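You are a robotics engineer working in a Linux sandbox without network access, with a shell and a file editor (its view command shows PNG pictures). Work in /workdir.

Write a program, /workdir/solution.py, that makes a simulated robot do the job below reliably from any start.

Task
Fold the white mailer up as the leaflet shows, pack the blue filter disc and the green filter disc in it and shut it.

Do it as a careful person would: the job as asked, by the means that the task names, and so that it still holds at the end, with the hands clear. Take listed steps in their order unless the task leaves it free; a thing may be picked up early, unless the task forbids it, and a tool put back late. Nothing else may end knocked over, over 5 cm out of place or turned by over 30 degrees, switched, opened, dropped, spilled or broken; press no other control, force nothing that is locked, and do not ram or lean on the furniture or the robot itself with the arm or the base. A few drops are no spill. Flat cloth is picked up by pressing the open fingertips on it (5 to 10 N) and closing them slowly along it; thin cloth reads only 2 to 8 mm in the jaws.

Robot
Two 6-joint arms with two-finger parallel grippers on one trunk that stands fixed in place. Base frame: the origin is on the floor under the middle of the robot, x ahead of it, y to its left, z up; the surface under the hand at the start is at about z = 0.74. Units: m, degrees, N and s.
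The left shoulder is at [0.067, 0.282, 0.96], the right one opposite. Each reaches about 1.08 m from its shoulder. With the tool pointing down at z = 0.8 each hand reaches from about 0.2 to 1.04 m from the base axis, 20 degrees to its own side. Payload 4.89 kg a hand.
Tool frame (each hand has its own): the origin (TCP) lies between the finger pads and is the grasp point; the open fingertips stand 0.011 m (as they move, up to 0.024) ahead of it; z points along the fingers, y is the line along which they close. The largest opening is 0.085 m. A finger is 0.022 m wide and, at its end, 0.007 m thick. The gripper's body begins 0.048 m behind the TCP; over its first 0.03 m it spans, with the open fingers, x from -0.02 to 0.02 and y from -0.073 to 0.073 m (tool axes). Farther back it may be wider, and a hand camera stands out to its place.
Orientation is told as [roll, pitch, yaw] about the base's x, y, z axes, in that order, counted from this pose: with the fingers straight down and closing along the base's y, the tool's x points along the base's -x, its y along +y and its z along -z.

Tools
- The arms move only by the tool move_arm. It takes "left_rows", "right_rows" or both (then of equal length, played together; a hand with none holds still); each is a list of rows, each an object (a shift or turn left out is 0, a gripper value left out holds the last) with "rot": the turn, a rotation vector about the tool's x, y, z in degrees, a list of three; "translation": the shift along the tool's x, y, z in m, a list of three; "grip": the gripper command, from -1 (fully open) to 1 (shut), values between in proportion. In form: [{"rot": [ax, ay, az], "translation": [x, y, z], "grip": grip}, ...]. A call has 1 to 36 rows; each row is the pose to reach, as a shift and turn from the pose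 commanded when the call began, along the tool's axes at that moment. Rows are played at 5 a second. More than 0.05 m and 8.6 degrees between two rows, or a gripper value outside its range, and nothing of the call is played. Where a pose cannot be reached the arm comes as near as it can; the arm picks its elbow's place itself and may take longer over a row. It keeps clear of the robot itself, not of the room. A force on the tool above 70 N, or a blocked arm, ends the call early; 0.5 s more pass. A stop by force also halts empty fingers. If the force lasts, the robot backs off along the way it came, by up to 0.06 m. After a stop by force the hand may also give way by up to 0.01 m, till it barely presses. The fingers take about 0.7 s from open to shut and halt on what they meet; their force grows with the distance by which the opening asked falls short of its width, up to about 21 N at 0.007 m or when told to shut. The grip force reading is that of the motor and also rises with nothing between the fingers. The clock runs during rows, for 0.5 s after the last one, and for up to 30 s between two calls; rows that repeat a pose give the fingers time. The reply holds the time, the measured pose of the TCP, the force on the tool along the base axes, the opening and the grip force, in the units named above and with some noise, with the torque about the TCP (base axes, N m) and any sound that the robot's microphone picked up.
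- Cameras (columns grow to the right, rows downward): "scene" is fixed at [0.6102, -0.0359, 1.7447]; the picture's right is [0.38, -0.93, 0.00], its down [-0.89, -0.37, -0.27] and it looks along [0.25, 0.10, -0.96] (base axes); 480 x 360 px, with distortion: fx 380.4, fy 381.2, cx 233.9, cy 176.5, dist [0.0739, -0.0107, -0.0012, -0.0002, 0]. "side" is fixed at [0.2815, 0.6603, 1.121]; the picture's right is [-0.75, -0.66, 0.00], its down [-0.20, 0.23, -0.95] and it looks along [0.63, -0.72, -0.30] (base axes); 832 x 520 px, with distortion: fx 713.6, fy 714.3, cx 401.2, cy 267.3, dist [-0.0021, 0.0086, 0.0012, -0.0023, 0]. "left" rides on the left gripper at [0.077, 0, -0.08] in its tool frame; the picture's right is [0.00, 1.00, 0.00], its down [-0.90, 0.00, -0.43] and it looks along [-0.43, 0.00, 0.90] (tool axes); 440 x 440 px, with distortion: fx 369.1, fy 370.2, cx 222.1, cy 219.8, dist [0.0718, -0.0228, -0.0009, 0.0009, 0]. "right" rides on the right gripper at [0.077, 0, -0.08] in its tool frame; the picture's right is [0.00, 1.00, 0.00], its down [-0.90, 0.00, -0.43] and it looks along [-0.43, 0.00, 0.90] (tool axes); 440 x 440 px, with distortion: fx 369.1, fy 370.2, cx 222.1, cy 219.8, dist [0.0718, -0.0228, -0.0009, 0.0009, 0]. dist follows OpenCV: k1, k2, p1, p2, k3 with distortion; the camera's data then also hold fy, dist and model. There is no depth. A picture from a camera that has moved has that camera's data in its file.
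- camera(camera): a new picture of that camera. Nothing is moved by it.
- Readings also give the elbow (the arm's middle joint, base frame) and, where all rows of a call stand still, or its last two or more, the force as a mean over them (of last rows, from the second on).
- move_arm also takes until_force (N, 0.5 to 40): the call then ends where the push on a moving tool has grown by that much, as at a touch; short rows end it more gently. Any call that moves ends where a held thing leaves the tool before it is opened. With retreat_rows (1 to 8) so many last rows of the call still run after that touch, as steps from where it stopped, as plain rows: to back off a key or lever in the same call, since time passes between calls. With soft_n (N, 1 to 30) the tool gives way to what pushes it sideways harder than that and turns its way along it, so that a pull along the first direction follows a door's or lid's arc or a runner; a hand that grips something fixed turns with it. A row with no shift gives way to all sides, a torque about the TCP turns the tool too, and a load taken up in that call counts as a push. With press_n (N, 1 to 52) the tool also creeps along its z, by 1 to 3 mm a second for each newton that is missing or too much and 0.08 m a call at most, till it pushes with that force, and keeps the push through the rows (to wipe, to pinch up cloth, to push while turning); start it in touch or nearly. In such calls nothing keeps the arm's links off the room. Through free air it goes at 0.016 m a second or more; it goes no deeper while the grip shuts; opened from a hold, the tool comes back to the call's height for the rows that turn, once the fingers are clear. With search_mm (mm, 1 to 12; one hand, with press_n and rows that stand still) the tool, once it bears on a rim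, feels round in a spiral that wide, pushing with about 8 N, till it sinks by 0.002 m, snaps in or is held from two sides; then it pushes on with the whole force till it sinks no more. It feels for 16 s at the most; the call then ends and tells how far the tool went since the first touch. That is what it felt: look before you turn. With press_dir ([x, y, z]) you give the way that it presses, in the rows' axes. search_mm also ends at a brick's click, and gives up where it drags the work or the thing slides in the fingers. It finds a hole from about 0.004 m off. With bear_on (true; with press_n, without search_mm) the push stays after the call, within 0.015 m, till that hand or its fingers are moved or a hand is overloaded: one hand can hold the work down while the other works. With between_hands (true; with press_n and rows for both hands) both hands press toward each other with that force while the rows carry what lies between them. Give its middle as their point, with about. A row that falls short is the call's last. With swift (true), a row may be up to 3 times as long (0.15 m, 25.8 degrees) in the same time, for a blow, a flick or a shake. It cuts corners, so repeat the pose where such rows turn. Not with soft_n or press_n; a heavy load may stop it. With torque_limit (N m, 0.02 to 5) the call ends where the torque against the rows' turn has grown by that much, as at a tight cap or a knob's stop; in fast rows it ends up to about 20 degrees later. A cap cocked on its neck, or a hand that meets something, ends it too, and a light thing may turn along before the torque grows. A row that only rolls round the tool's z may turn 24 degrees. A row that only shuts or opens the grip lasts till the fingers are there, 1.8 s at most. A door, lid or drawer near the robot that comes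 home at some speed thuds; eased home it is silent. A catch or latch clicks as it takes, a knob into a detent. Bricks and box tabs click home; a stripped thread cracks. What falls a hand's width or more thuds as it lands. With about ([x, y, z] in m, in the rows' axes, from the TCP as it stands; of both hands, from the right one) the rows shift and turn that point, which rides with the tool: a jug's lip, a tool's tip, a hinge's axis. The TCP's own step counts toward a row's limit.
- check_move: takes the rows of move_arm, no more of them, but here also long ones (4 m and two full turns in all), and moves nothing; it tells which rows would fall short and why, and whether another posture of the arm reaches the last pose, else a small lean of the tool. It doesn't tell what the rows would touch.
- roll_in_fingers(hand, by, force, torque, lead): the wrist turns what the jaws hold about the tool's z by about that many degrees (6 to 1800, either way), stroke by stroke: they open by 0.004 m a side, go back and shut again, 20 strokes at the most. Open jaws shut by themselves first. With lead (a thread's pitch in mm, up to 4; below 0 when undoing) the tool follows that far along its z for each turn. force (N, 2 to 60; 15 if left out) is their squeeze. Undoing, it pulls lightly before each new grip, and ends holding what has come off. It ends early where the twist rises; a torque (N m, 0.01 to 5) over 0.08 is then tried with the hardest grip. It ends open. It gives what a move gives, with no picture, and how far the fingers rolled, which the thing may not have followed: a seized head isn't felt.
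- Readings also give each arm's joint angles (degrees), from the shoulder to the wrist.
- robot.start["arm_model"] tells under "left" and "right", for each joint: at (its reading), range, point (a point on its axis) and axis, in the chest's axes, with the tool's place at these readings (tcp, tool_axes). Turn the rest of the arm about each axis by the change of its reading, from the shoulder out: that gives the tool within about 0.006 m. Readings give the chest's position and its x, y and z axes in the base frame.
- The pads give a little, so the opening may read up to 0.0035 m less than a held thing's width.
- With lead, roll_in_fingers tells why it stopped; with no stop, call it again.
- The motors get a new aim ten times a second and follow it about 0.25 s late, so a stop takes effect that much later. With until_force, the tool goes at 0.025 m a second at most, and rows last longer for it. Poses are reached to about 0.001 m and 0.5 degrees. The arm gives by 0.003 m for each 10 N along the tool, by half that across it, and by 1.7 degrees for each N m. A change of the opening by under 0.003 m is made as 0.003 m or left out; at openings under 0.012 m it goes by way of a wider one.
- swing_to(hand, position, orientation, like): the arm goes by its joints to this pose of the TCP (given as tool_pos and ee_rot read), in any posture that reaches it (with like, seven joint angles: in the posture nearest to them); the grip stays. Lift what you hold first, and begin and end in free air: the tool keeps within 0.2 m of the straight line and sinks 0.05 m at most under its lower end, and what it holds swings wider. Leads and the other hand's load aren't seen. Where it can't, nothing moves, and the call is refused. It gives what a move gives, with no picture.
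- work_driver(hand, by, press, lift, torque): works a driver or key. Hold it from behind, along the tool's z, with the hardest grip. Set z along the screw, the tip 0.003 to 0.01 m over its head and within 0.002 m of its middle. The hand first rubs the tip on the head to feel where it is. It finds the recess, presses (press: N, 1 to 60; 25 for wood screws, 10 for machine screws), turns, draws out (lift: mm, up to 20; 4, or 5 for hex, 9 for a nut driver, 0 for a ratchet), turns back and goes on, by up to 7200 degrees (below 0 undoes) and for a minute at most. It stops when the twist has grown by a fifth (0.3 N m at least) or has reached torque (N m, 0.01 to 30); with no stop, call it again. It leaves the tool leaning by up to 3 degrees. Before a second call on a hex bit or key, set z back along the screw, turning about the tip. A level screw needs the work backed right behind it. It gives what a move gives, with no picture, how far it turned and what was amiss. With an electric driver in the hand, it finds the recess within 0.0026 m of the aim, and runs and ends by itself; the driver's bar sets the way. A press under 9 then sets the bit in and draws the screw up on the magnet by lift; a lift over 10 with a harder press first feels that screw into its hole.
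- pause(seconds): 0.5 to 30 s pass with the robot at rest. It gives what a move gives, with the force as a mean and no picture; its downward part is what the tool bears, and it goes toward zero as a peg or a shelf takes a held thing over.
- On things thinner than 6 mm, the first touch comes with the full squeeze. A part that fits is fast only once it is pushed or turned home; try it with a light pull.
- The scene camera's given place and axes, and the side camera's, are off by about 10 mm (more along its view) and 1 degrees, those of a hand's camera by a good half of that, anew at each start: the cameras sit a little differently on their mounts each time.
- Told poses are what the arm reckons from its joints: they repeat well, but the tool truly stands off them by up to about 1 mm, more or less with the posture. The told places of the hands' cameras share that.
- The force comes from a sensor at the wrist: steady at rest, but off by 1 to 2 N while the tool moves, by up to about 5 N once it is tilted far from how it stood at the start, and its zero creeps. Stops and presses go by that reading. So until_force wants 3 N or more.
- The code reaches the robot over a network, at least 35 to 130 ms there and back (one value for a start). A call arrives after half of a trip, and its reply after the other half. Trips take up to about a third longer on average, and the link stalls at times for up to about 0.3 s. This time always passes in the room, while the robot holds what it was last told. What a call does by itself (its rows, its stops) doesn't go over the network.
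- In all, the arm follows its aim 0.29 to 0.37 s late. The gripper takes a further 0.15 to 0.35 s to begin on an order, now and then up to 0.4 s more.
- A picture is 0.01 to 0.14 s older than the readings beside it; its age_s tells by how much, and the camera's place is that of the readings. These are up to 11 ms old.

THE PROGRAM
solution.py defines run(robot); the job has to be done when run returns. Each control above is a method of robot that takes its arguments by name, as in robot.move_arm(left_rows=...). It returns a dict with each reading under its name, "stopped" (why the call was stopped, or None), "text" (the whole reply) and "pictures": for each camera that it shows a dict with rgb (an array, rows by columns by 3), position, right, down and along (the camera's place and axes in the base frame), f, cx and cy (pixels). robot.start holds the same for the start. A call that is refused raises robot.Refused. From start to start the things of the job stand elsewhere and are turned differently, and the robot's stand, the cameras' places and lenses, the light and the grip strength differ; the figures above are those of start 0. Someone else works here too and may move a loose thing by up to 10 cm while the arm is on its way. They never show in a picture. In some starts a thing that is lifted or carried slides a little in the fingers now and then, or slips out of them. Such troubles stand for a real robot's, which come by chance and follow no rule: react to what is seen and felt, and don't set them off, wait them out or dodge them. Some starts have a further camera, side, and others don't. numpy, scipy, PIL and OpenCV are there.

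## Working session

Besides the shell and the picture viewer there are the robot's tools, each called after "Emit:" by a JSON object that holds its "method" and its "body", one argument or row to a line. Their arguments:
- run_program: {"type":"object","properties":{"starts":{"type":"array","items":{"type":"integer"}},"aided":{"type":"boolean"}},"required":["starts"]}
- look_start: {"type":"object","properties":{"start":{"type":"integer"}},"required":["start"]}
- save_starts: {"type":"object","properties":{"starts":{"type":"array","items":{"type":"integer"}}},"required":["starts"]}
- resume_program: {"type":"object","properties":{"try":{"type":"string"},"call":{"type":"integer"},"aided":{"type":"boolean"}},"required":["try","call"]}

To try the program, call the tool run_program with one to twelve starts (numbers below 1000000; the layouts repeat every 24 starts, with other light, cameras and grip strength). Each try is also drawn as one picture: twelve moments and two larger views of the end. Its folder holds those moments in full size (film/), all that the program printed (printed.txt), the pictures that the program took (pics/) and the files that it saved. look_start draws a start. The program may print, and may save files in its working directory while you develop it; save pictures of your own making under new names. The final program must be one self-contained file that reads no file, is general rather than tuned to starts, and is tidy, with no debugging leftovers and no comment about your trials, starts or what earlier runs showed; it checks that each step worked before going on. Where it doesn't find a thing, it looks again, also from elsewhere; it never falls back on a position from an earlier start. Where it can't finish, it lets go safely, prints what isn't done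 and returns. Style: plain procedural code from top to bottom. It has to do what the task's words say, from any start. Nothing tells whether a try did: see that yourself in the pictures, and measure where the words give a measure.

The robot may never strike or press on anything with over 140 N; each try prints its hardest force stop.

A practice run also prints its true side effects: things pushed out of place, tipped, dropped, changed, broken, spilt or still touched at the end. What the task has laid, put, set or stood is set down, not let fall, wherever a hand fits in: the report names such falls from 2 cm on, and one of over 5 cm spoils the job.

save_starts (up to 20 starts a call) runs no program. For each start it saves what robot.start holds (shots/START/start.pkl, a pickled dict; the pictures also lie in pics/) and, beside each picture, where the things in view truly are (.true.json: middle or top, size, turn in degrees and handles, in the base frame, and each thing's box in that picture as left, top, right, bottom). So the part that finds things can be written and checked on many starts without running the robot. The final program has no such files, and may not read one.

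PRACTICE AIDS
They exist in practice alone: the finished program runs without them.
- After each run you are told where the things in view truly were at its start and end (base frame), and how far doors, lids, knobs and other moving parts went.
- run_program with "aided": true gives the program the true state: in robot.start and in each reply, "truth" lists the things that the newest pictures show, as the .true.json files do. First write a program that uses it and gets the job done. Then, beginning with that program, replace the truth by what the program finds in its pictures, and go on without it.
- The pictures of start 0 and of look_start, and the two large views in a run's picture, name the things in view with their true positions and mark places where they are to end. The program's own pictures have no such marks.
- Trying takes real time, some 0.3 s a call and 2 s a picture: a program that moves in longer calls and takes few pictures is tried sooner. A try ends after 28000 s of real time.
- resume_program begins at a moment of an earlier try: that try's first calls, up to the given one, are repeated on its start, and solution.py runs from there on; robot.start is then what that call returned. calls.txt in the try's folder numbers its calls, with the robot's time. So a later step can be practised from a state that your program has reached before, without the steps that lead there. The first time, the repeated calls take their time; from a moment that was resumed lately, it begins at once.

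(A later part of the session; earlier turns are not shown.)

```bash
cd /workdir; cat src/p4.py src/p5.py src/p9.py src/shim.py
```

```text
# ---------------------------------------------------------------- folding the walls

LOOKING = at(-160, -10, 175, lean(180))


def look(shape, hands=(LEFT, RIGHT)):
    """Look at the mailer from above its ends and update its frame; gives the pictures."""
    for _ in range(3):
        play({hand: [on_mailer(hand, LOOKING)] for hand in hands})
        pictures = [snap(NAME[hand]) for hand in hands]
        frame, count, doubt = fit(pictures, shape, state["frame"])
        if count >= 25 and doubt < 1.5:
            state["frame"] = frame
            return pictures
        stand_by(*hands)
        frame, score = search(snap("scene"), shape, state["frame"], np.arange(-45, 46, 3))
        if np.linalg.norm(frame[:2] - state["frame"][:2]) < 150:
            state["frame"] = frame
    raise Unfinished("the mailer was lost from sight")


def on_wall(side, angle, radius, x, axes, depth=13, offset=(0, 0, 0)):
    """The fingertips a depth outside the back (side 1) or front (-1) wall, raised to an angle."""
    c, s = heading(angle)
    return at(x, side * (51.5 + radius * c + depth * s), 1.5 + radius * s - depth * c, axes, 0, offset)


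def press_to(hand, pose, most=58):
    """Go to a pose against the card's spring, making up for the give of the arm."""
    work(hand, pose, step=5)
    for _ in range(3):
        short, push = on_mailer(hand, pose)[0] - measured(hand)[0], np.linalg.norm(force(hand))
        if np.linalg.norm(short) < 1.5 or push > most - 4:
            return
        shift(hand, short * min(1.3, (most - push) / 3.5 / np.linalg.norm(short)), step=3)


def hold_base(hand):
    axes = lean(180, 14, 205)
    work(hand, at(-50, -16, 120, axes), at(-32, -3, 55, axes), at(-25, 0, 22, axes))
    work(hand, at(-22, 1, 7, axes), step=10)
    bear_down(hand, 35)


def free_base(hand):
    axes = lean(180, 14, 205)
    shift(hand, 22 * Z, step=25)
    work(hand, at(-32, -3, 55, axes), at(-50, -16, 120, axes), LOOKING)


def hold_side_panel(hand):
    axes = lean(180, 15, 180)
    work(hand, at(-165, 5, 30, axes))
    work(hand, at(-165, 5, 7, axes), step=10)
    bear_down(hand, 35)


def raise_back_wall():
    """Tip the blank over the table's edge, put a finger under its lid and lift that."""
    upright, level = lean(-90), lean(-90, 70, 180)
    play({RIGHT: [on_mailer(RIGHT, at(-25, -82, z, upright)) for z in (90, 10)],
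          LEFT: [on_mailer(LEFT, at(x, 238, z, level)) for x, z in ((-120, 110), (-105, 45))]})
    work(RIGHT, at(-25, -80, -13, upright), step=6)
    work(LEFT, at(-45, 238, 42, level), step=20)
    work(RIGHT, at(-25, -82, 14, upright), step=5)
    work(RIGHT, at(-25, -70, 30, upright), at(-25, -5, 30, upright), step=25)
    work(RIGHT, at(-25, -5, 5, upright), step=6)
    bear_down(RIGHT, 30)
    work(LEFT, *[on_wall(1, angle, 187, -45, level) for angle in range(20, 91, 10)], step=35)
    work(LEFT, *[on_wall(1, angle, 187, -45, level) for angle in range(80, 29, -10)], at(-130, 200, 110, level),
         at(-150, 60, 170, lean(-90, 30, 180)))
    shift(RIGHT, 40 * Z, step=25)


def raise_front_wall():
    """Lift the front wall from below, where it overhangs the table."""
    axes = lean(-110, 42, -110)
    hold_side_panel(RIGHT)
    work(LEFT, at(-110, -120, 110, axes), at(-50, -138, 30, axes), at(-50, -138, -15, axes), at(-50, -108, -28, axes))
    work(LEFT, *[on_wall(-1, angle, 46, -50, axes) for angle in range(0, 91, 10)], step=15)
    work(LEFT, *[on_wall(-1, angle, 46, -50, axes) for angle in (70, 50, 35)], at(-70, -130, 60, axes),
         at(-110, -110, 130, axes), step=30)
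    shift(RIGHT, 40 * Z, step=25)


def crease_back_wall():
    """Fold the back wall over and press it down, so that it springs back to upright."""
    level, slanted, steep = lean(-90, 70, 180), lean(-120, 42, 150), lean(-120, 25, 150)
    hold_side_panel(RIGHT)
    work(LEFT, at(-160, 60, 170, lean(-90, 30, 180)), at(-140, 215, 120, level),
         on_wall(1, 22, 187, -110, level), on_wall(1, 22, 187, -45, level))
    work(LEFT, *[on_wall(1, angle, 187, -45, level) for angle in range(30, 131, 10)], step=35)
    work(LEFT, on_wall(1, 128, 150, -45, lean(-100, 60, 165)), on_wall(1, 126, 100, -45, slanted),
         on_wall(1, 124, 54, -30, slanted, 11), step=15)
    work(LEFT, *[at(-30, y, z, steep) for y, z in ((22, 47), (14, 42), (7, 35))], step=6)
    press_to(LEFT, at(-30, 2, 19, steep))
    work(LEFT, *[on_wall(1, *way, slanted, 14) for way in ((140, 48, -40), (115, 48, -50), (90, 50, -70), (70, 70, -110))],
         at(-170, 110, 110, slanted), at(-190, 60, 175, slanted), step=25)
    shift(RIGHT, 40 * Z, step=25)


def crease_front_wall():
    """Fold the front wall over and press it down, so that it springs back to upright."""
    axes, corner = lean(-90, 45, -90), np.array([11, 0, 0])
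    hold_side_panel(RIGHT)
    work(LEFT, at(-90, -140, 110, axes), at(45, -130, 50, axes), on_wall(-1, 30, 54, 45, axes, 14))
    work(LEFT, *[on_wall(-1, angle, radius, 45, axes, depth) for angle, radius, depth in
                 ((50, 55, 14), (70, 55, 13), (90, 54, 12), (110, 53, 11), (122, 52, 10))], step=12)
    work(LEFT, *[on_wall(-1, angle, 51, 45, axes, 1.5, corner) for angle in (130, 140, 150)], step=8)
    press_to(LEFT, on_wall(-1, 164, 51, 45, axes, 1.5, corner))
    work(LEFT, *[on_wall(-1, angle, 46, 45, axes, 14) for angle in (140, 115, 90, 75)], at(-60, -120, 100, axes), step=25)
    shift(RIGHT, 40 * Z, step=25)


def fold_ears(hand):
    """Sweep the two ears of one end inward and nearly onto their walls."""
    axes = lean(-90, 55, 180)
    hold_base(-hand)
    for side in (1, -1):
        def way(*points):
            return [at(x, side * y, z, axes) for x, y, z in points]

        work(hand, *way((-170, 60, 120), (-160, 110, 110), (-130, 112, 50), (-104, 104, 14)))
        work(hand, *way(*[(x, y, 11) for x, y in ((-104, 85), (-107, 65), (-107, 45), (-100, 29), (-86, 21), (-70, 19),
                                                  (-57, 23), (-50, 29), (-49, 32), (-49, 32), (-49, 32))]), step=10)
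        work(hand, *way((-52, 24, 11), (-72, 16, 11), (-92, 14, 14), (-125, 14, 40), (-160, 10, 90)), step=25)
    free_base(-hand)


# ---------------------------------------------------------------- rolling the side walls

def pinch_front_wall(hand):
    """Take the front wall, which squares it, and bring the box to where its ends overhang most."""
    axes = lean(180, 15, 180)
    work(hand, at(-62, -56, 120, axes, 45), at(-47, -54, 80, axes, 45), at(-42, -52, 32, axes, 45), step=30)
    work(hand, *[at(-42, -51.5, 32, axes, gap) for gap in (30, 15, 0, 0)])
    need(1.5 < width(hand) < 5, "the front wall could not be gripped")
    state["frame"] = work_frame(21)
    work(hand, at(-42, -51.5, 31.5, axes), step=5)


def free_front_wall(hand):
    grip(hand, 40)
    work(hand, at(-57, -52, 122, lean(180, 15, 180), 40), LOOKING, step=30)


def square_back_wall(hand):
    """Set the back wall upright by the tuck flap, which stands high above it."""
    axes = lean(180)
    work(hand, at(-140, 20, 235, axes, OPEN), at(-100, 70, 250, axes, OPEN), at(-30, 72, 240, axes, OPEN))
    work(hand, at(-30, 72, 200, axes, OPEN), step=20)
    work(hand, *[at(-30, 59, 200, axes, gap) for gap in (60, 45, 30, 18, 6, 6, 6, 6)])
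    grip(hand, 40)
    work(hand, at(-30, 59, 245, axes, 40), at(-170, -20, 200, lean(-135, 30, -135), 72))


def on_side_wall(z, gap):
    """The outer finger's pad on the outer face of the side wall."""
    return at(-84.7 + max(gap, 9.6) / 2, 0, z, lean(-90, 15, -90), gap)


def roll_side_wall(hand):
    """Scoop up the side panel, roll it over the ears and drive its tab home. Ends gripping it."""
    def inner_finger(x, y, z, tilt=55):
        return at(x, y, z, lean(-90, tilt, -90), 72, (0, -36, 0))

    beyond = state["edge"] - max(to_base([(hand * x, 0, 0) for x in (190, 265)], state["frame"])[:, 0]) - 10
    work(hand, inner_finger(-195, -100, 70), inner_finger(-195, -90, -22), inner_finger(-195, beyond, -24))
    work(hand, inner_finger(-195, beyond, 14), inner_finger(-192, -25, 22), step=10)
    work(hand, *[inner_finger(-83.2 - 108 * c - 9 * s, -25, 1.5 + 108 * s - 9 * c)
                 for c, s in map(heading, range(30, 91, 10))], step=20)
    work(hand, inner_finger(-72, -20, 108, 48), inner_finger(-55, -14, 100, 40), inner_finger(-46, -10, 86, 35),
         inner_finger(-44, -8, 72, 28), inner_finger(-43, -5, 55, 22), inner_finger(-43, 0, 36, 15), step=7)
    state["clicked"] = False
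    work(hand, at(-75, 0, 28, lean(-90, 15, -90), 50), *[on_side_wall(22, 36)] * 3, step=10)
    for z, gap in ((22, 30), (24, 24), (27, 19), (30, 14), (32, 0)):
        work(hand, on_side_wall(z, gap))
    need(8 < width(hand) < 12, "the %s side wall did not roll over" % NAME[hand])
    for z in (22, 14, 8, 4):
        if measured(hand)[0][2] > on_mailer(hand, on_side_wall(24, 0))[0][2] or not state["clicked"]:
            work(hand, on_side_wall(z, 0), step=3)
    shift(hand, measured(hand)[0] - state["aim"][hand][0] - 3 * Z)


def free_side_wall(hand):
    grip(hand, 36, 3)
    work(hand, at(-80, -22, 100, lean(-90, 15, -90), 36), step=20)
    work(hand, LOOKING)


def draw_box_in(hand):
    """With a side wall in the grip, bring the box wholly onto the table."""
    by = np.array([34, 50, 0])
    shift(hand, by + 2 * Z, step=10)
    state["frame"] = state["frame"] + by
    shift(hand, -3 * Z)


# ---------------------------------------------------------------- packing

def in_box(x, y, z, tilt, gap, swivel=0):
    """A pose in the mailer's frame, the same for either hand, leaning away from the lid."""
    return in_frame(state["frame"], at(x, y, z, lean(-90 + swivel, tilt, -90), gap))


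def pack_disc(colour, x, y, tilt):
    """Set a disc down in the box; the gripper fits in only near its middle."""
    hand = HAND_FOR[colour]
    for _ in range(6):
        stand_by(-hand)
        if pick_disc(colour, tilt):
            slant = np.tan(np.radians(tilt))
            aside, over, down = (in_box(*place, tilt, 55) for place in
                                 ((hand * 170, -10, 92), (x, y - 82 * slant, 92), (x, y, 10)))
            low = (aside[0] - 69 * Z + hand * -40 * Y, aside[1], None)
            if carry(hand, low, aside, over, in_box(x, y - 16 * slant, 26, tilt, 55)) and set_down(hand, down):
                shift(hand, in_box(x, y - 24 * slant, 34, tilt, 61)[0] - down[0])
                return
        play({hand: [raised(hand, 130)]})
        stand_by(hand)
    raise Unfinished("the %s disc could not be packed" % colour)


def push_disc_aside(hand):
    """Slide the first disc into the front left corner, to make room for the second."""
    play({hand: [in_box(0, -3, 34, 10, 30), in_box(0, 0, 34, 8, 0), in_box(0, 0, 34, 8, 0),
                 in_box(27, 18, 34, 14, 0, 25), in_box(27, 18, 11, 14, 0, 25)]}, step=15)
    play({hand: [in_box(-14, -7, 11, 8, 0, 25)]}, step=5)
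    play({hand: [in_box(-8, -4, 14, 8, 0, 25), in_box(-8, -14, 100, 10, 0)]}, step=25)


def pack():
    pack_disc("blue", -9, 0, 12)
    push_disc_aside(LEFT)
    look(BOX)
    pack_disc("green", 9, 14, 20)
    play({RIGHT: [in_box(9, -20, 110, 20, 61)]}, step=25)
    look(BOX)


# ---------------------------------------------------------------- shutting

def pinch_side_wall(hand):
    """Hold the box by a side wall, from the front so that the lid has room."""
    axes = lean(-90, 45, -90)
    work(hand, at(-170, -90, 140, lean(-90, 30, -90), 36), at(-80, -55, 100, axes, 36))
    work(hand, at(-80, -16, 60, axes, 36), at(-80, 1, 43, axes, 36), step=20)
    work(hand, *[at(-80, 1, 44, axes)] * 2)
    need(8 < width(hand) < 12, "the box could not be held")
    shift(hand, -3 * Z)


def unpinch_side_wall(hand):
    axes = lean(-90, 45, -90)
    work(hand, at(-80, 1, 44, axes))
    grip(hand, 20)
    work(hand, at(-80, -17, 64, axes, 20), at(-82, -60, 92, axes, 20), at(-190, -90, 140, lean(-90, 30, -90), 20), step=25)


def on_lid(angle, along, out=0):
    """The (y, z) of a point of the lid, which stands upright at angle 0 and is shut at 90."""
    c, s = heading(angle)
    return np.array([51.5 - along * s + out * c, 64.5 + along * c + out * s])


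def on_flap(lid, flap, along, out=0):
    return on_lid(lid, 99.6) + on_lid(lid + flap, along, out) - on_lid(0, 0)


def crease_wing(hand):
    """Hook a wing round and pinch it flat onto the lid, so that it springs back to square."""
    axes = lean(0, 65, 180)

    def hook(x, y, gap=64, z=116):
        return at(x, y, z, axes, gap, (0, gap / 2, 0))

    work(hand, at(-190, 40, 150, lean(-45, 50, 180), 64), hook(-170, 85, z=140), hook(-112, 80))
    work(hand, hook(-112, 45), hook(-106, 25), hook(-92, 14), hook(-72, 12), hook(-54, 18), hook(-43, 24), step=8)
    work(hand, hook(-43, 26, 40), hook(-43, 32, 28), hook(-43, 39, 19), *[hook(-43, 45, 11)] * 5)
    work(hand, hook(-43, 34, 30), hook(-46, 22, 50), hook(-60, 14), hook(-80, 12), hook(-140, 12), step=12)
    work(hand, hook(-190, 12, z=150))


def crease_flap(hand):
    """Bend the tuck flap only so far that it will spring against the front wall and hold the lid."""
    def fork(angle, gap, x=-45):
        return at(x, *on_flap(-3, angle, 40) - [0, 0.27 * (x + 45)], lean(0, 75, 180) @ turn(Z, angle), gap)

    work(hand, at(-190, 20, 210, lean(-45, 45, 180), 50), fork(0, 50, -130))
    work(hand, fork(0, 50), step=20)
    work(hand, *[fork(0, 10)] * 2)
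    work(hand, *[fork(angle, 10) for angle in range(8, 129, 8)], *[fork(128, 10)] * 3)
    work(hand, *[fork(angle, 10) for angle in range(120, 63, -8)])
    work(hand, *[fork(64, 40)] * 2)
    work(hand, fork(64, 40, -140), step=25)


def roof(angle):
    """One fingertip on the lid, the other on the flap, which it keeps tucked under."""
    rear, front = on_lid(angle, 59.6, 1.5), on_flap(angle, 118, 29, 1.5)
    tilt = np.degrees(np.arctan2(*(rear - front)[::-1]))
    return at(-10, *(rear + front) / 2, lean(180, tilt, -90), np.linalg.norm(rear - front))


def behind_lid(angle, along, tilt):
    """The rear fingertip on the lid's outer face."""
    gap = roof(0)[2]
    return at(-10, *on_lid(angle, along, 1.5) - heading(tilt) * gap / 2, lean(180, tilt, -90), gap)


def shut_lid(hand):
    """Lower the lid with the flap tucked under; the other hand lets go once the wings are in."""
    gap = roof(0)[2]
    work(hand, at(-170, 10, 240, lean(-90, 30, 180), gap), at(-110, 50, 240, lean(180, 15, 150), gap),
         behind_lid(-14, 130, -20))
    work(hand, behind_lid(-12, 92, -25), step=15)
    work(hand, behind_lid(-3, 75, -35), *map(roof, range(8, 27, 6)), step=6)
    unpinch_side_wall(-hand)
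    work(hand, *map(roof, range(32, 69, 6)), roof(68), step=4)
    work(hand, behind_lid(72, 64, 5), *[behind_lid(angle, 68, -15) for angle in (76, 82, 88, 92, 92)], step=5)
    shift(hand, 30 * Z, step=8)
    shift(hand, 60 * Z)


def begin(robot):
    cameras = ("scene", *NAME.values())
    state.update(robot=robot, reply=robot.start, clicked=False, disc={}, mount={name: np.zeros(6) for name in cameras},
                 white={name: np.array([185.0, 178.0, 166.0]) for name in cameras})
    state["aim"] = {hand: measured(hand) for hand in NAME}


STEPS = [lambda: (survey(), feel_edge(), lay_blank()),
         lambda: (raise_back_wall(), look(STRIP)),
         lambda: (raise_front_wall(), look(STRIP)),
         lambda: (crease_back_wall(), look(STRIP)),
         lambda: (crease_front_wall(), look(STRIP)),
         lambda: (fold_ears(LEFT), look(STRIP)),
         lambda: (fold_ears(RIGHT), look(STRIP)),
         lambda: (pinch_front_wall(LEFT), square_back_wall(RIGHT), roll_side_wall(RIGHT), free_front_wall(LEFT),
                  roll_side_wall(LEFT), free_side_wall(RIGHT), draw_box_in(LEFT), free_side_wall(LEFT), look(BOX)),
         pack,
         lambda: (pinch_side_wall(LEFT), crease_wing(RIGHT), unpinch_side_wall(LEFT), look(BOX)),
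         lambda: (pinch_side_wall(RIGHT), crease_flap(LEFT), crease_wing(LEFT), shut_lid(LEFT), look(BOX))]


def run(robot):
    begin(robot)
    for i, step in enumerate(STEPS):
        step()
        mark(i)


# ======== development shim ========
import sys as _sys, time as _time, pickle as _pickle, traceback as _tb
np.set_printoptions(precision=1, suppress=True, linewidth=220)
_T = {}
def log(*a):
    if state.get('echo'): print(*a)
    else: print(*a, file=open('log.txt', 'a'))
def _inM(p):
    f = state.get('frame', np.zeros(3)); return turn(Z, f[2]).T @ (np.array(p) - [f[0], f[1], TABLE])
def _take(r):
    T = {t['name'].replace('white mailer ', '').replace('white ', ''): t for t in r.get('truth', [])}
    if T: _T.clear(); _T.update(T)
    return T
def _true_frame():
    m = _T.get('mailer')
    if not m: return None
    A = [(0, 0)]; B = [m['centre'][:2]]; a = np.radians(m['yaw'])
    for n, v in {'left outer wall': (-83.2, 0), 'right outer wall': (83.2, 0), 'front wall': (0, -51.5), 'back wall': (0, 51.5)}.items():
        if n in _T: A.append(v); B.append(_T[n]['pivot'][:2])
    for s, n in ((-1, 'left'), (1, 'right')):
        if n + ' wall top' in _T and abs(_T.get(n + ' outer wall', {'now': 9})['now']) < 3:
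            A.append((146.3 * s, 0)); B.append(_T[n + ' wall top']['pivot'][:2])
            if n + ' inner wall' in _T: A.append((153 * s, 0)); B.append(_T[n + ' inner wall']['pivot'][:2])
    A = np.array(A, float); B = np.array(B) * 1000
    if len(A) > 3:
        a0 = A - A.mean(0); b0 = B - B.mean(0); a = np.arctan2((a0[:, 0] * b0[:, 1] - a0[:, 1] * b0[:, 0]).sum(), (a0 * b0).sum())
    return np.array([*(B - A @ turn(Z, np.degrees(a))[:2, :2].T).mean(0), np.degrees(a)])
def _status():
    f = _true_frame(); s = ''
    if f is not None and 'frame' in state:
        s = 'off %.1f %.1f %.1f t%d ' % (*_inM([*f[:2], 0])[:2], wrap(f[2] - state['frame'][2]), _T['mailer']['tilt'])
    s += ' '.join('%s=%.0f' % (''.join(w[0] for w in n.split()).upper(), t['now']) for n, t in sorted(_T.items()) if 'now' in t and abs(t['now']) > 1.5)
    for c in ('blue', 'green'):
        t = _T.get(c + ' filter disc')
        if t:
            p = np.round(np.array(t['centre']) * 1000)
            if np.abs(p - state.get('_' + c, 0)).max() > 1.5: s += ' %s:%d,%d,%d t%s' % (c, *(p - TABLE * Z), t.get('tilt')); state['_' + c] = p
    return s
def _caller():
    f = _sys._getframe(2)
    while f.f_code.co_name in ('play', 'work', 'shift', 'grip', 'bear_down', 'snap', '<listcomp>', '<dictcomp>', '<lambda>', 'move_arm', 'camera'): f = f.f_back
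    return '%s:%d' % (f.f_code.co_name, f.f_lineno)
def mark(tag):
    log('==', tag, state.get('frame'), 'edge', state.get('edge'), _status())
    _pickle.dump({k: v for k, v in state.items() if k not in ('robot', 'reply')}, open('state_%d.pkl' % state['robot'].n, 'wb'))
class _Spy:
    def __init__(s, r): s.r = r; s.start = r.start; s.Refused = r.Refused; s.n = 0; _take(r.start)
    def camera(s, camera):
        r = s.r.camera(camera=camera); s.n += 1; _take(r); return r
    def __getattr__(s, k): return getattr(s.r, k)
    def move_arm(s, **k):
        r = s.r.move_arm(**k); s.n += 1; _take(r); state['reply'] = r; out = []
        for h in NAME:
            if NAME[h] + '_rows' in k:
                p, R = measured(h); w = width(h); p = _inM(p + R[:, 2] * (np.sqrt(57.5 ** 2 - (w / 2 - 5.7) ** 2) - 33))
                out.append('%s[%.0f %.0f %.0f] F[%.0f %.0f %.0f] w%.1f' % (NAME[h][0].upper(), *p, *(turn(Z, state.get('frame', [0, 0, 0])[2]).T @ force(h)), w))
        extra = [l[:110] for l in r['text'].split('\n') if l and not l.startswith(('time', 'left_', 'right_', 'chest', 'left joints', 'right joints', 'stops so'))]
        hits = getattr(s.r, 'hits', None) if state.get('echo') else None
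        log('%d %s t%.0f' % (s.n, _caller(), r['time']), *out, '|', _status(), extra or '', {'/'.join(k): float(v) for k, v in hits.items()} if hits else '')
        if state.get('echo'): s.r.hits = {}; s.r.snap(_caller())
        return r
_fit, _begin, _run, _spot = fit, begin, run, spot_disc
def fit(pictures, shape, frame, *a, **k):
    t = _time.time(); r = _fit(pictures, shape, frame, *a, **k)
    if shape is not DISC:
        f = _true_frame(); e = '' if f is None else 'err %.1f %.1f %.2f' % (*(r[0] - f)[:2], wrap(r[0][2] - f[2]))
        log('   fit', _caller(), r[0], r[1], '%.2f' % r[2], e, '%.1fs' % (_time.time() - t), *([v for v in state['mount'].values()] if k.get('calibrate') else []))
    return r
def spot_disc(picture, colour):
    r = _spot(picture, colour); t = _T.get(colour + ' filter disc')
    log('   disc', colour, picture['camera'], r, 'err', None if r is None or not t else r - 1000 * np.array(t['centre'][:2])); return r
def begin(robot): _begin(_Spy(robot))
def run(robot):
    try: _run(robot)
    except Exception: log(_tb.format_exc()); print(_tb.format_exc()[-400:])
```

```bash
cd /workdir; cat src/build.sh; cat dev/t9.py; cut -c1-260 /tmp/o.txt | head -60
```

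```text
#!/bin/bash
cd /workdir/src
if [ "$1" = final ]; then cat p[0-9].py > ../solution.py; else cat p[0-9].py shim.py $@ > ../solution.py; fi
python -m py_compile ../solution.py
import sys,mujoco,pickle,os; from sim import Robot
import glob
for f in sorted(glob.glob('/workdir/src/p[0-9].py')): exec(compile(open(f).read(),f,'exec'))
exec(open('/workdir/src/shim.py').read())
a,b=int(sys.argv[1]),int(sys.argv[2])
def look(shape,hands=(LEFT,RIGHT)):
    play({hand:[on_mailer(hand,LOOKING)] for hand in hands}); state['frame']=_true_frame()
def snap(c): return None
def spot_disc(p,c): return 1000*np.array(_T[c+' filter disc']['centre'][:2])
def find_disc(c): state['disc'][c]=spot_disc(0,c); return state['disc'][c]
if a==1:
    rb=Robot(mu_pad=.55,o=(.648,.07),discs=((.85,.43),(.85,-.3))); state['echo']=1; begin(rb); state['edge']=620; state['frame']=_true_frame(); look(0)
else:
    st,rb,T=pickle.load(open(f'/tmp/n{a}.pkl','rb')); state.update(st); state['robot']=_Spy(rb); _T.clear(); _T.update(T)
rb.view=eval(sys.argv[3]) if len(sys.argv)>3 else (-30,25); rb.frames=[]
try:
  for i in range(a,b):
    STEPS[i](); print('== done',i); F=rb.frames; rb.frames=[]; pickle.dump(({k:v for k,v in state.items() if k!='robot'},rb,dict(_T)),open(f'/tmp/n{i+1}.pkl','wb')); rb.frames=F
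finally: rb.film(n=12)
1 look:7 t3 L[-160 -10 175] F[0 0 -0] w-0.0 R[160 -10 175] F[-0 0 -0] w-0.0 | off -0.0 -0.0 -0.0 t0  blue:850,430,9 tNone green:850,-300,9 tNone  
2 raise_back_wall:61 t6 L[-105 238 45] F[0 0 -0] w-0.0 R[25 -82 10] F[-0 -0 -0] w-0.0 | off -0.0 -0.0 -0.0 t0   
3 raise_back_wall:63 t7 R[25 -80 -13] F[-0 0 1] w-0.0 | off 0.0 -2.4 -0.0 t20 FW=-2  
4 raise_back_wall:64 t8 L[-45 238 42] F[0 0 -0] w-0.0 | off 0.0 -2.4 -0.0 t20 FW=-2  
5 raise_back_wall:65 t10 R[25 -82 14] F[0 -0 0] w-0.0 | off 0.0 -1.1 -0.0 t12 FW=-2  
6 raise_back_wall:66 t11 R[25 -5 30] F[-0 0 0] w-0.0 | off 0.0 -1.1 -0.0 t12 FW=-2  
7 raise_back_wall:67 t12 R[25 -5 6] F[0 1 3] w-0.0 | off 0.1 -1.1 -0.2 t6 BW=7 FW=-2 L=5  
8 raise_back_wall:68 t14 R[25 -5 3] F[1 2 30] w-0.0 | off 0.1 -1.1 -0.4 t0 BW=12 FW=-2 L=9  
9 raise_back_wall:69 t16 L[-45 65 189] F[0 1 0] w-0.0 | off 0.1 -1.1 -0.4 t0 BW=80 FW=-2 L=15 TF=3  
10 raise_back_wall:70 t20 L[-150 60 170] F[-0 -0 0] w-0.0 | off 0.1 -1.2 -0.4 t0 BW=30 FW=-2 TF=2  
11 raise_back_wall:72 t20 R[25 -5 43] F[0 -0 0] w-0.0 | off 0.1 -1.2 -0.4 t0 BW=30 FW=-2 TF=2  
12 look:7 t23 L[-160 -10 175] F[0 -0 0] w-0.0 R[160 -10 175] F[0 -0 0] w-0.0 | off 0.1 -1.2 -0.4 t0 BW=30 FW=-2 TF=2  
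== done 1
13 hold_side_panel:53 t24 R[165 5 30] F[0 0 -0] w-0.0 | off 0.0 -0.0 -0.0 t0 BW=30 FW=-2 TF=2  
14 hold_side_panel:54 t25 R[165 5 7] F[-0 0 -0] w-0.0 | off 0.0 -0.0 -0.0 t0 BW=30 FW=-2 TF=2  
15 hold_side_panel:55 t27 R[166 5 6] F[-6 -0 35] w-0.0 | off 0.1 0.0 -0.0 t0 BW=30 FW=-2 TF=2  
16 raise_front_wall:79 t31 L[-50 -108 -28] F[0 0 -0] w-0.0 | off 0.3 0.0 -0.0 t0 BW=30 FW=-2  
17 raise_front_wall:80 t33 L[-50 -65 48] F[-2 -2 -0] w-0.0 | off 14.8 28.7 -9.6 t23 BW=30 FW=5 RIW=8 ROW=7 RWT=7  {'front_wall/leftfola': 3.7}
18 raise_front_wall:81 t35 L[-110 -109 130] F[-0 0 0] w-0.0 | off 2.5 30.7 -9.6 t0 BW=29  
19 raise_front_wall:83 t36 R[166 5 46] F[0 0 0] w-0.0 | off 2.3 30.7 -9.6 t0 BW=29  
20 look:7 t39 L[-160 -10 175] F[-0 0 0] w-0.0 R[160 -10 175] F[-0 -0 0] w-0.0 | off 2.3 30.7 -9.6 t0 BW=29  
== done 2
21 hold_side_panel:53 t40 R[165 5 30] F[-0 0 -0] w-0.0 | off -0.0 -0.0 0.0 t0 BW=29  
22 hold_side_panel:54 t41 R[165 5 7] F[-0 0 -0] w-0.0 | off -0.0 -0.0 0.0 t0 BW=29  
23 hold_side_panel:55 t42 R[166 5 6] F[-6 -0 35] w-0.0 | off 0.1 0.0 -0.0 t0 BW=29  
24 crease_back_wall:90 t47 L[-45 230 59] F[0 0 -0] w-0.0 | off 0.4 0.0 -0.0 t0 BW=29  {'left/JOINT3': -20.0}
25 crease_back_wall:92 t49 L[-45 -59 153] F[0 1 0] w-0.0 | off 0.4 -0.6 0.2 t0 BW=120 L=15 TF=2  {'left/JOINT3': -99.0, 'left/JOINT2': 127.0}
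26 crease_back_wall:93 t52 L[-30 31 53] F[-1 2 3] w-0.0 | off 0.4 -0.7 0.2 t0 BW=121 LBE=-2 L=2 RBE=-2  {'left/JOINT2': 114.0, 'left/JOINT3': -64.0}
27 crease_back_wall:95 t54 L[-30 7 35] F[-0 2 3] w-0.0 | off 0.5 -3.0 0.9 t0 BW=148 LBE=-25 L=2 RBE=-25  {'left/JOINT2': 120.0, 'left/JOINT3': -78.0}
28 press_to:30 t55 L[-30 1 19] F[0 -1 4] w-0.0 | off 0.5 -3.0 0.9 t0 BW=165 LBE=-37 L=2 RBE=-37  {'left/JOINT2': 122.0, 'left/JOINT3': -79.0}
29 crease_back_wall:97 t59 L[-190 60 174] F[-0 -0 0] w-0.0 | off 0.5 -3.1 0.9 t0 BW=88 LBE=-10 RBE=-10  {'left/JOINT2': 111.0, 'left/JOINT3': -44.0}
30 crease_back_wall:99 t59 R[166 5 46] F[0 0 0] w-0.0 | off 0.4 -3.1 0.9 t0 BW=88 LBE=-10 RBE=-10  {'left/JOINT3': -44.0}
31 look:7 t62 L[-160 -10 175] F[0 -0 0] w-0.0 R[160 -10 175] F[-0 -0 0] w-0.0 | off 0.4 -3.1 0.9 t0 BW=88 LBE=-10 RBE=-10  {'left/JOINT3': -87.0}
== done 3
32 hold_side_panel:53 t63 R[165 5 30] F[0 0 -0] w-0.0 | off -0.0 0.0 -0.0 t0 BW=88 LBE=-10 RBE=-10  {'left/JOINT3': -87.0}
33 hold_side_panel:54 t64 R[165 5 7] F[-0 0 -0] w-0.0 | off -0.0 0.0 -0.0 t0 BW=88 LBE=-10 RBE=-10  {'left/JOINT3': -87.0}
34 hold_side_panel:55 t66 R[166 5 6] F[-6 -0 35] w-0.0 | off 0.1 0.0 -0.0 t0 BW=88 LBE=-10 RBE=-10  {'left/JOINT3': -87.0}
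35 crease_front_wall:106 t70 L[45 -105 16] F[0 0 -0] w-0.0 | off 0.4 0.0 -0.0 t0 BW=88 LBE=-10 RBE=-10  {'left/JOINT2': 160.0, 'left/JOINT3': -123.0}
36 crease_front_wall:107 t72 L[45 -32 51] F[0 0 -0] w-0.0 | off 0.4 0.1 -0.0 t0 BW=88 LBE=-10 RBE=-10  {'left/JOINT2': 150.0, 'left/JOINT3': -114.0}
37 crease_front_wall:109 t74 L[45 -0 36] F[-0 0 -0] w-0.0 | off 0.4 0.1 -0.0 t0 BW=88 LBE=-10 RBE=-10  {'left/JOINT2': 149.0, 'left/JOINT3': -109.0}
38 press_to:30 t75 L[45 5 25] F[-0 0 -0] w-0.0 | off 0.4 0.1 -0.0 t0 BW=87 LBE=-10 RBE=-10  {'left/JOINT2': 150.0, 'left/JOINT3': -108.0}
39 crease_front_wall:111 t77 L[-60 -120 100] F[-0 -0 0] w-0.0 | off 0.5 0.1 -0.0 t0 BW=87 LBE=-10 RBE=-10  {'left/JOINT2': 153.0, 'left/JOINT3': -136.0}
40 crease_front_wall:112 t78 R[166 5 46] F[0 0 0] w-0.0 | off 0.3 0.1 -0.0 t0 BW=87 LBE=-10 RBE=-10  {'left/JOINT2': 153.0, 'left/JOINT3': -136.0}
41 look:7 t81 L[-160 -10 175] F[-0 0 0] w-0.0 R[160 -10 175] F[-0 -0 0] w-0.0 | off 0.3 0.1 -0.0 t0 BW=87 LBE=-10 RBE=-10  {'left/JOINT2': 112.0, 'left/JOINT3': -88.0}
== done 4
42 hold_base:40 t83 R[25 -0 22] F[-0 0 -0] w-0.0 | off -0.0 0.0 -0.0 t0 BW=87 LBE=-10 RBE=-10  {'left/JOINT3': -88.0}
43 hold_base:41 t83 R[22 1 7] F[-0 0 -0] w-0.0 | off -0.0 0.0 -0.0 t0 BW=87 LBE=-10 RBE=-10  {'left/JOINT3': -88.0}
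44 hold_base:42 t85 R[23 1 6] F[-4 2 35] w-0.0 | off 0.1 -0.0 -0.0 t0 BW=87 LBE=-10 RBE=-10  {'left/JOINT3': -88.0}
45 fold_ears:123 t89 L[-104 104 14] F[0 -0 -0] w-0.0 | off 0.2 -0.1 -0.0 t0 BW=86 LBE=-10 RBE=-10  {'left/JOINT3': -71.0, 'left/JOINT2': 125.0}
46 fold_ears:124 t94 L[-49 32 11] F[-1 -1 0] w-0.0 | off 0.3 -0.1 -0.0 t0 BW=79 LBE=164 RBE=-10  {'left/JOINT2': 135.0, 'left/JOINT3': -88.0, 'lid/rightdrvb': 0.2}
47 fold_ears:126 t96 L[-160 10 90] F[-0 -0 0] w-0.0 | off 0.3 -0.1 -0.0 t0 BW=78 LBE=85 RBE=-10  {'left/JOINT2': 125.0, 'left/JOINT3': -88.0}
48 fold_ears:123 t98 L[-104 -104 14] F[0 0 -0] w-0.0 | off 0.3 -0.1 -0.0 t0 BW=78 LBE=85 RBE=-10  {'left/JOINT2': 144.0, 'left/JOINT3': -112.0}
49 fold_ears:124 t102 L[-49 -32 11] F[0 -0 -0] w-0.0 | off 0.3 -0.1 -0.0 t0 BW=77 LBE=85 RBE=-10  {'left/JOINT2': 140.0, 'left/JOINT3': -101.0}
50 fold_ears:126 t104 L[-160 -10 90] F[-0 0 0] w-0.0 | off 0.3 -0.1 -0.0 t0 BW=77 LBE=85 RBE=-10  {'left/JOINT2': 126.0, 'left/JOINT3': -92.0}
51 free_base:47 t104 R[23 1 28] F[0 -0 0] w-0.0 | off 0.1 -0.0 -0.0 t0 BW=77 LBE=85 RBE=-10  {'left/JOINT2': 126.0, 'left/JOINT3': -92.0}
52 free_base:48 t106 R[160 -10 175] F[0 0 0] w-0.0 | off 0.1 -0.0 -0.0 t0 BW=77 LBE=85 RBE=-10  {'left/JOINT2': 126.0, 'left/JOINT3': -92.0}
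53 look:7 t109 L[-160 -10 175] F[0 -0 0] w-0.0 R[160 -10 175] F[0 0 -0] w-0.0 | off 0.1 -0.0 -0.0 t0 BW=77 LBE=85 RBE=-10  {'left/JOINT2': 111.0, 'left/JOINT3': -88.0}
== done 5
54 hold_base:40 t111 L[-25 -0 22] F[0 0 -0] w-0.0 | off -0.0 -0.0 0.0 t0 BW=77 LBE=85 RBE=-10  {'left/JOINT2': 130.0, 'left/JOINT3': -96.0}
55 hold_base:41 t111 L[-22 1 7] F[0 0 -0] w-0.0 | off 0.0 -0.0 0.0 t0 BW=77 LBE=85 RBE=-10  {'left/JOINT2': 132.0, 'left/JOINT3': -96.0}
```

```bash
cd /workdir; cat dev/st1.py; cat dev/e8.py
```

```text
def HAND(s): return L if s<0 else Rr
def mo(s,cam,lean=0,d=0):
    """orientation written for the left side (s=-1), mirrored for the right"""
    return ori(cam,lean,d) if s<0 else ori(180-cam,lean,180-d)
def mp(s,x,y,z): return (-s*x,y,z)
def edge_y(x):
    """y of the table's edge in the mailer's frame at this x"""
    o,R=S['M']; return ((S['edge']-o[0])*1000-R[0,0]*x)/R[0,1]
def lift(h,dz=40,g=None): go(h,rel(h,(0,0,dz),g),step=25)
def raise_walls():
    Rh=ori(-90); R=ori(-90,70,180)
    play({Rr:[tip((25,-82,90),Rh),tip((25,-82,10),Rh)],L:[tip((-120,238,110),R),tip((-105,238,45),R)]})
    go(Rr,tip((25,-80,-13),Rh),step=6); rep(Rr,'seesaw')
    go(L,tip((-45,238,42),R),step=20); rep(L,'under')
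    go(Rr,tip((25,-82,14),Rh),step=5); rep(Rr,'let')
    go(Rr,tip((25,-70,30),Rh),tip((25,-5,30),Rh),step=25); go(Rr,tip((25,-5,5),Rh),step=6); bear(Rr,30,6); rep(Rr,'hold')
    go(L,*[tip(back(a,187,-45,13),R) for a in range(20,91,10)],step=35); rep(L,'80')
    go(L,*[tip(back(a,187,-45,13),R) for a in range(80,29,-10)],tip((-130,200,110),R),step=40); rep(L,'off')
    R=ori(-110,42,-110)
    go(L,tip((-150,60,170),ori(-90,30,180)),tip((-110,-120,110),R),tip((-50,-138,30),R),tip((-50,-138,-15),R),tip((-50,-108,-28),R)); rep(L,'under')
    go(L,*[tip(front(a,46,-50,13),R) for a in range(0,100,10)],step=15); rep(L,90)
    go(L,*[tip(front(a,46,-50,13),R) for a in (70,50,35)],tip((-70,-130,60),R),tip((-110,-110,130),R),step=30); rep(L,'off')
    lift(Rr)
def press_to(h,pose,most=58):
    go(h,pose,step=5)
    for k in range(3):
        rep(h,'press'); short=pose[0]-measured(h)[0]; f=np.linalg.norm(force(h))
        if np.linalg.norm(short)<0.0015 or f>most-4: break
        short*=min(1.3,(most-f)/3500/np.linalg.norm(short))
        go(h,(S['cmd'][h][0]+short,pose[1],None),here(h)[:0]+(S['cmd'][h][0]+short,pose[1],None),step=3)
    rep(h,'pressed')
def hold_side(s,n=35):
    h=HAND(s); R=mo(s,180,15,180)
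    go(h,tip(mp(s,-165,0,110),R),tip(mp(s,-165,5,30),R)); go(h,tip(mp(s,-165,5,7),R),step=10); bear(h,n,7); rep(h,'hold')
def crease_back(top=160):
    R=ori(-90,70,180)
    go(L,tip((-150,60,170),ori(-90,30,180)),tip((-140,215,120),R),tip(back(22,187,-110,13),R),tip(back(22,187,-45,13),R)); rep(L,'under')
    go(L,*[tip(back(a,187,-45,13),R) for a in range(30,131,10)],step=35); rep(L,'130')
    R=ori(-120,40,150)
    go(L,tip(back(128,150,-45,13),ori(-100,60,165)),tip(back(126,100,-45,13),R),tip(back(124,54,-30,11),R),step=15); rep(L,'slid')
    R=ori(-120,25,150)
    go(L,*[tip((-30,y,z),R) for y,z in ((22,47),(14,42),(7,35))],step=6); press_to(L,tip((-30,2,19),R))
    R=ori(-120,45,150)
    go(L,*[tip(back(a,r,x,14),R) for a,r,x in((140,48,-40),(115,48,-50),(90,50,-70),(70,70,-110))],tip((-170,110,110),R),step=25); rep(L,'off')
def crease_front(top=164):
    R=ori(-90,45,-90); x=45
    go(L,tip((-170,20,150),ori(-90,20,180)),tip((-90,-140,110),R),tip((x,-130,50),R),tip(front(30,54,x,14),R)); rep(L,'under')
    go(L,*[tip(front(a,r,x,t),R) for a,r,t in ((50,55,14),(70,55,13),(90,54,12),(110,53,11),(122,52,10))],step=12); rep(L,120)
    go(L,*[tip(front(a,51,x),R,0,(11,0,0)) for a in (130,140,150)],step=8); press_to(L,tip(front(top,51,x),R,0,(11,0,0)))
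    go(L,*[tip(front(a,46,x,14),R) for a in (140,115,90,75)],tip((-60,-120,100),R),step=25); rep(L,'off')
def hold_front(s):
    h=HAND(s); R=mo(s,180,15,180)
    go(h,tip(mp(s,-62,-56,120),R,45),tip(mp(s,-45,-54,80),R,45),tip(mp(s,-42,-52,32),R,45),step=30)
    go(h,*[tip(mp(s,-42,-51.5,32),R,g) for g in (30,15,0)]); go(h,rel(h,(0,0,-2.5))); rep(h,'grip')
def free_front(s):
    h=HAND(s); go(h,*[here(h,40)]*2); go(h,rel(h,(s*15,0,90)),step=30)
def ear(s,k):
    """k=1 back ear, -1 front ear"""
    h=HAND(s); R=mo(s,-90,55,180)
    def P(x,y,z=11): return tip(mp(s,x,k*y,z),R)
    go(h,P(-160,110,110),P(-130,112,50),P(-104,104,14)); rep(h,'behind')
    go(h,P(-104,85),P(-107,65),P(-107,45),P(-100,29),P(-86,21),P(-70,19),P(-57,23),P(-50,29),P(-49,32),P(-49,32),P(-49,32),step=10); rep(h,'160')
    go(h,P(-52,24),P(-72,16),P(-92,14,14),P(-125,14,40),P(-160,10,90),step=25); rep(h,'off')
def side(a,r,t=1.5):
    c,s=cs(a); return (-83.2-r*c-t*s,1.5+r*s-t*c)
def side_wall(s):
    h=HAND(s); e=min(edge_y(s*190),edge_y(s*265)); G=72
    def P(x,y,z,lean,g=G):   # inner finger's pad at x,z
        R=mo(s,-90,lean,-90); d=R.T@S['M'][1]@np.array([-s,0,0])
        return tip(mp(s,x,y,z),R,g,(0,np.sign(d[1])*g/2,0))
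    y=e-4-11*np.cos(np.radians(55))
    go(h,P(-195,-100,70,55),P(-195,-90,-22,55),P(-195,y,-24,55)); rep(h,'under')
    go(h,P(-195,y,14,55),P(-192,-25,22,55),step=10); rep(h,'up')
    go(h,*[P(side(a,108,9)[0],-25,side(a,108,9)[1],55) for a in range(30,91,10)],step=20); rep(h,90)
    go(h,P(-72,-20,108,48),P(-55,-14,100,40),step=10); rep(h,'45')
    go(h,P(-46,-10,86,35),P(-44,-8,72,28),step=10); rep(h,'90')
    go(h,P(-43,-5,55,22),step=8); rep(h,'120')
    go(h,P(-43,0,36,15),step=8); rep(h,'140')
    R=mo(s,-90,15,-90)
    def H(z,g): return tip(mp(s,-84.7+max(g,9.6)/2,0,z),R,g)
    go(h,tip(mp(s,-75,0,28),R,50),H(22,36),H(22,36),H(22,36),step=10); rep(h,'hem')
    for z,g in ((22,30),(24,24),(27,19),(30,14),(32,0)): go(h,H(z,g)); rep(h,g)
    S['heard']=[]
    for z in (24,18,12,6):
        done=bool(S['heard']); go(h,H(z,0),step=3); rep(h,'drag %s %s'%(S['last'][h+'_gripper_width'],S['last'].get(h+'_grasp_force')))
        if done: break
    go(h,(measured(h)[0]-[0,0,0.003],R,0)); rep(h,'eased')
def let_go(s):
    h=HAND(s); R=mo(s,-90,15,-90)
    go(h,*[here(h,40)]*3); go(h,tip(mp(s,-80,-22,100),R,40),step=20); rep(h,'off')
def push_in(s,d=(-50,34,0)):
    h=HAND(s); go(h,rel(h,np.add(d,(0,0,0.5))),step=10); o,R=S['M']; S['M']=(o+R@d/1000,R)
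    go(h,rel(h,(0,0,-3))); rep(h,'pushed')
def hold_base(s,n=35):
    h=HAND(s); R=mo(s,180,14,205)
    go(h,tip(mp(s,-50,-16,120),R,0),tip(mp(s,-32,-3,55),R,0),tip(mp(s,-25,0,22),R,0)); go(h,tip(mp(s,-22,1,7),R,0),step=10); bear(h,n,7); rep(h,'hold')
def free_base(s):
    h=HAND(s); R=mo(s,180,14,205); lift(h,22)
    go(h,tip(mp(s,-32,-3,55),R,0),tip(mp(s,-50,-16,120),R,0),tip(mp(s,-180,-25,130),R,0))
def straddle(s,n=30):
    h=HAND(s); R=mo(s,-90,8,-90)
    go(h,tip(mp(s,-80,-18,100),R,36),tip(mp(s,-80,-6,22),R,36),step=30); go(h,tip(mp(s,-80,-4,8),R,36),step=10); bear(h,n,7); rep(h,'straddle')
def unstraddle(s):
    h=HAND(s); R=mo(s,-90,8,-90); lift(h,22); go(h,tip(mp(s,-80,-18,100),R,36),tip(mp(s,-150,-25,130),R,0))
def square(s):
    h=HAND(s); R=mo(s,180)
    go(h,tip(mp(s,-170,20,200),mo(s,-90,20,180),85),tip(mp(s,-100,70,250),R,85),tip(mp(s,-30,72,240),R,85)); go(h,tip(mp(s,-30,72,200),R,85),step=20)
    go(h,tip(mp(s,-30,60,200),R,60),*[tip(mp(s,-30,60,200),R,g) for g in (45,30,18,6,6,6,6)]); rep(h,'sqb')
    go(h,*[here(h,40)]*2); go(h,tip(mp(s,-30,60,245),R,40),tip(mp(s,-130,20,230),mo(s,-135,20,180),0)); rep(h,'sqb')
    R=mo(s,-90,55,180)
    def P(x,y,z): return tip(mp(s,x,y,z),R)
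    go(h,P(-170,-60,120),P(-130,-90,60),P(-66,-85,48),P(-66,-72,48)); go(h,P(-66,-63,48),step=5); rep(h,'sqf')
    go(h,P(-66,-85,48),P(-130,-90,60)); rep(h,'off')
def locate():
    frame_from_truth(truth()); f=get_frame(); log('at',f*[1000,1000,1]); return f
def away(h):
    s=1 if h==L else -1; M=S['M']; p,R=S['cmd'][h]; world()
    go(h,(np.array([p[0],p[1],max(p[2],0.88)]),R,None),(np.array([S['edge']+.02,0.05+s*0.28,0.95]),rpy(0,0,0),0)); S['M']=M
STEPS=[lambda:(raise_walls(),locate()),
 lambda:(hold_side(1),crease_back(),locate()),
 lambda:(crease_front(),lift(Rr),away(L),locate()),
 lambda:(hold_base(1),ear(-1,1),ear(-1,-1),free_base(1),locate()),
 lambda:(hold_base(-1),ear(1,1),ear(1,-1),free_base(-1),locate()),
 lambda:(take_front(-1),square(1),side_wall(1),free_front(-1),locate()),
 lambda:(side_wall(-1),let_go(1),push_in(-1),locate()),
 lambda:(crease_wing(1),let_go(-1),locate()),
 lambda:(pinch_side(1),crease_flap(),crease_wing(-1),locate()),
 lambda:(grip_lid(),unpinch_side(1),shut_lid(),locate(),show(tag='end'),log(S.get('heard')))]
def run(robot):
    begin(robot); T=TT(robot.start)
    S['edge']=find_edge(L,330,0.6)
    lay_square(locate)
    for i,f in enumerate(STEPS): log('STEP',i,S['last']['time']); f()
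```

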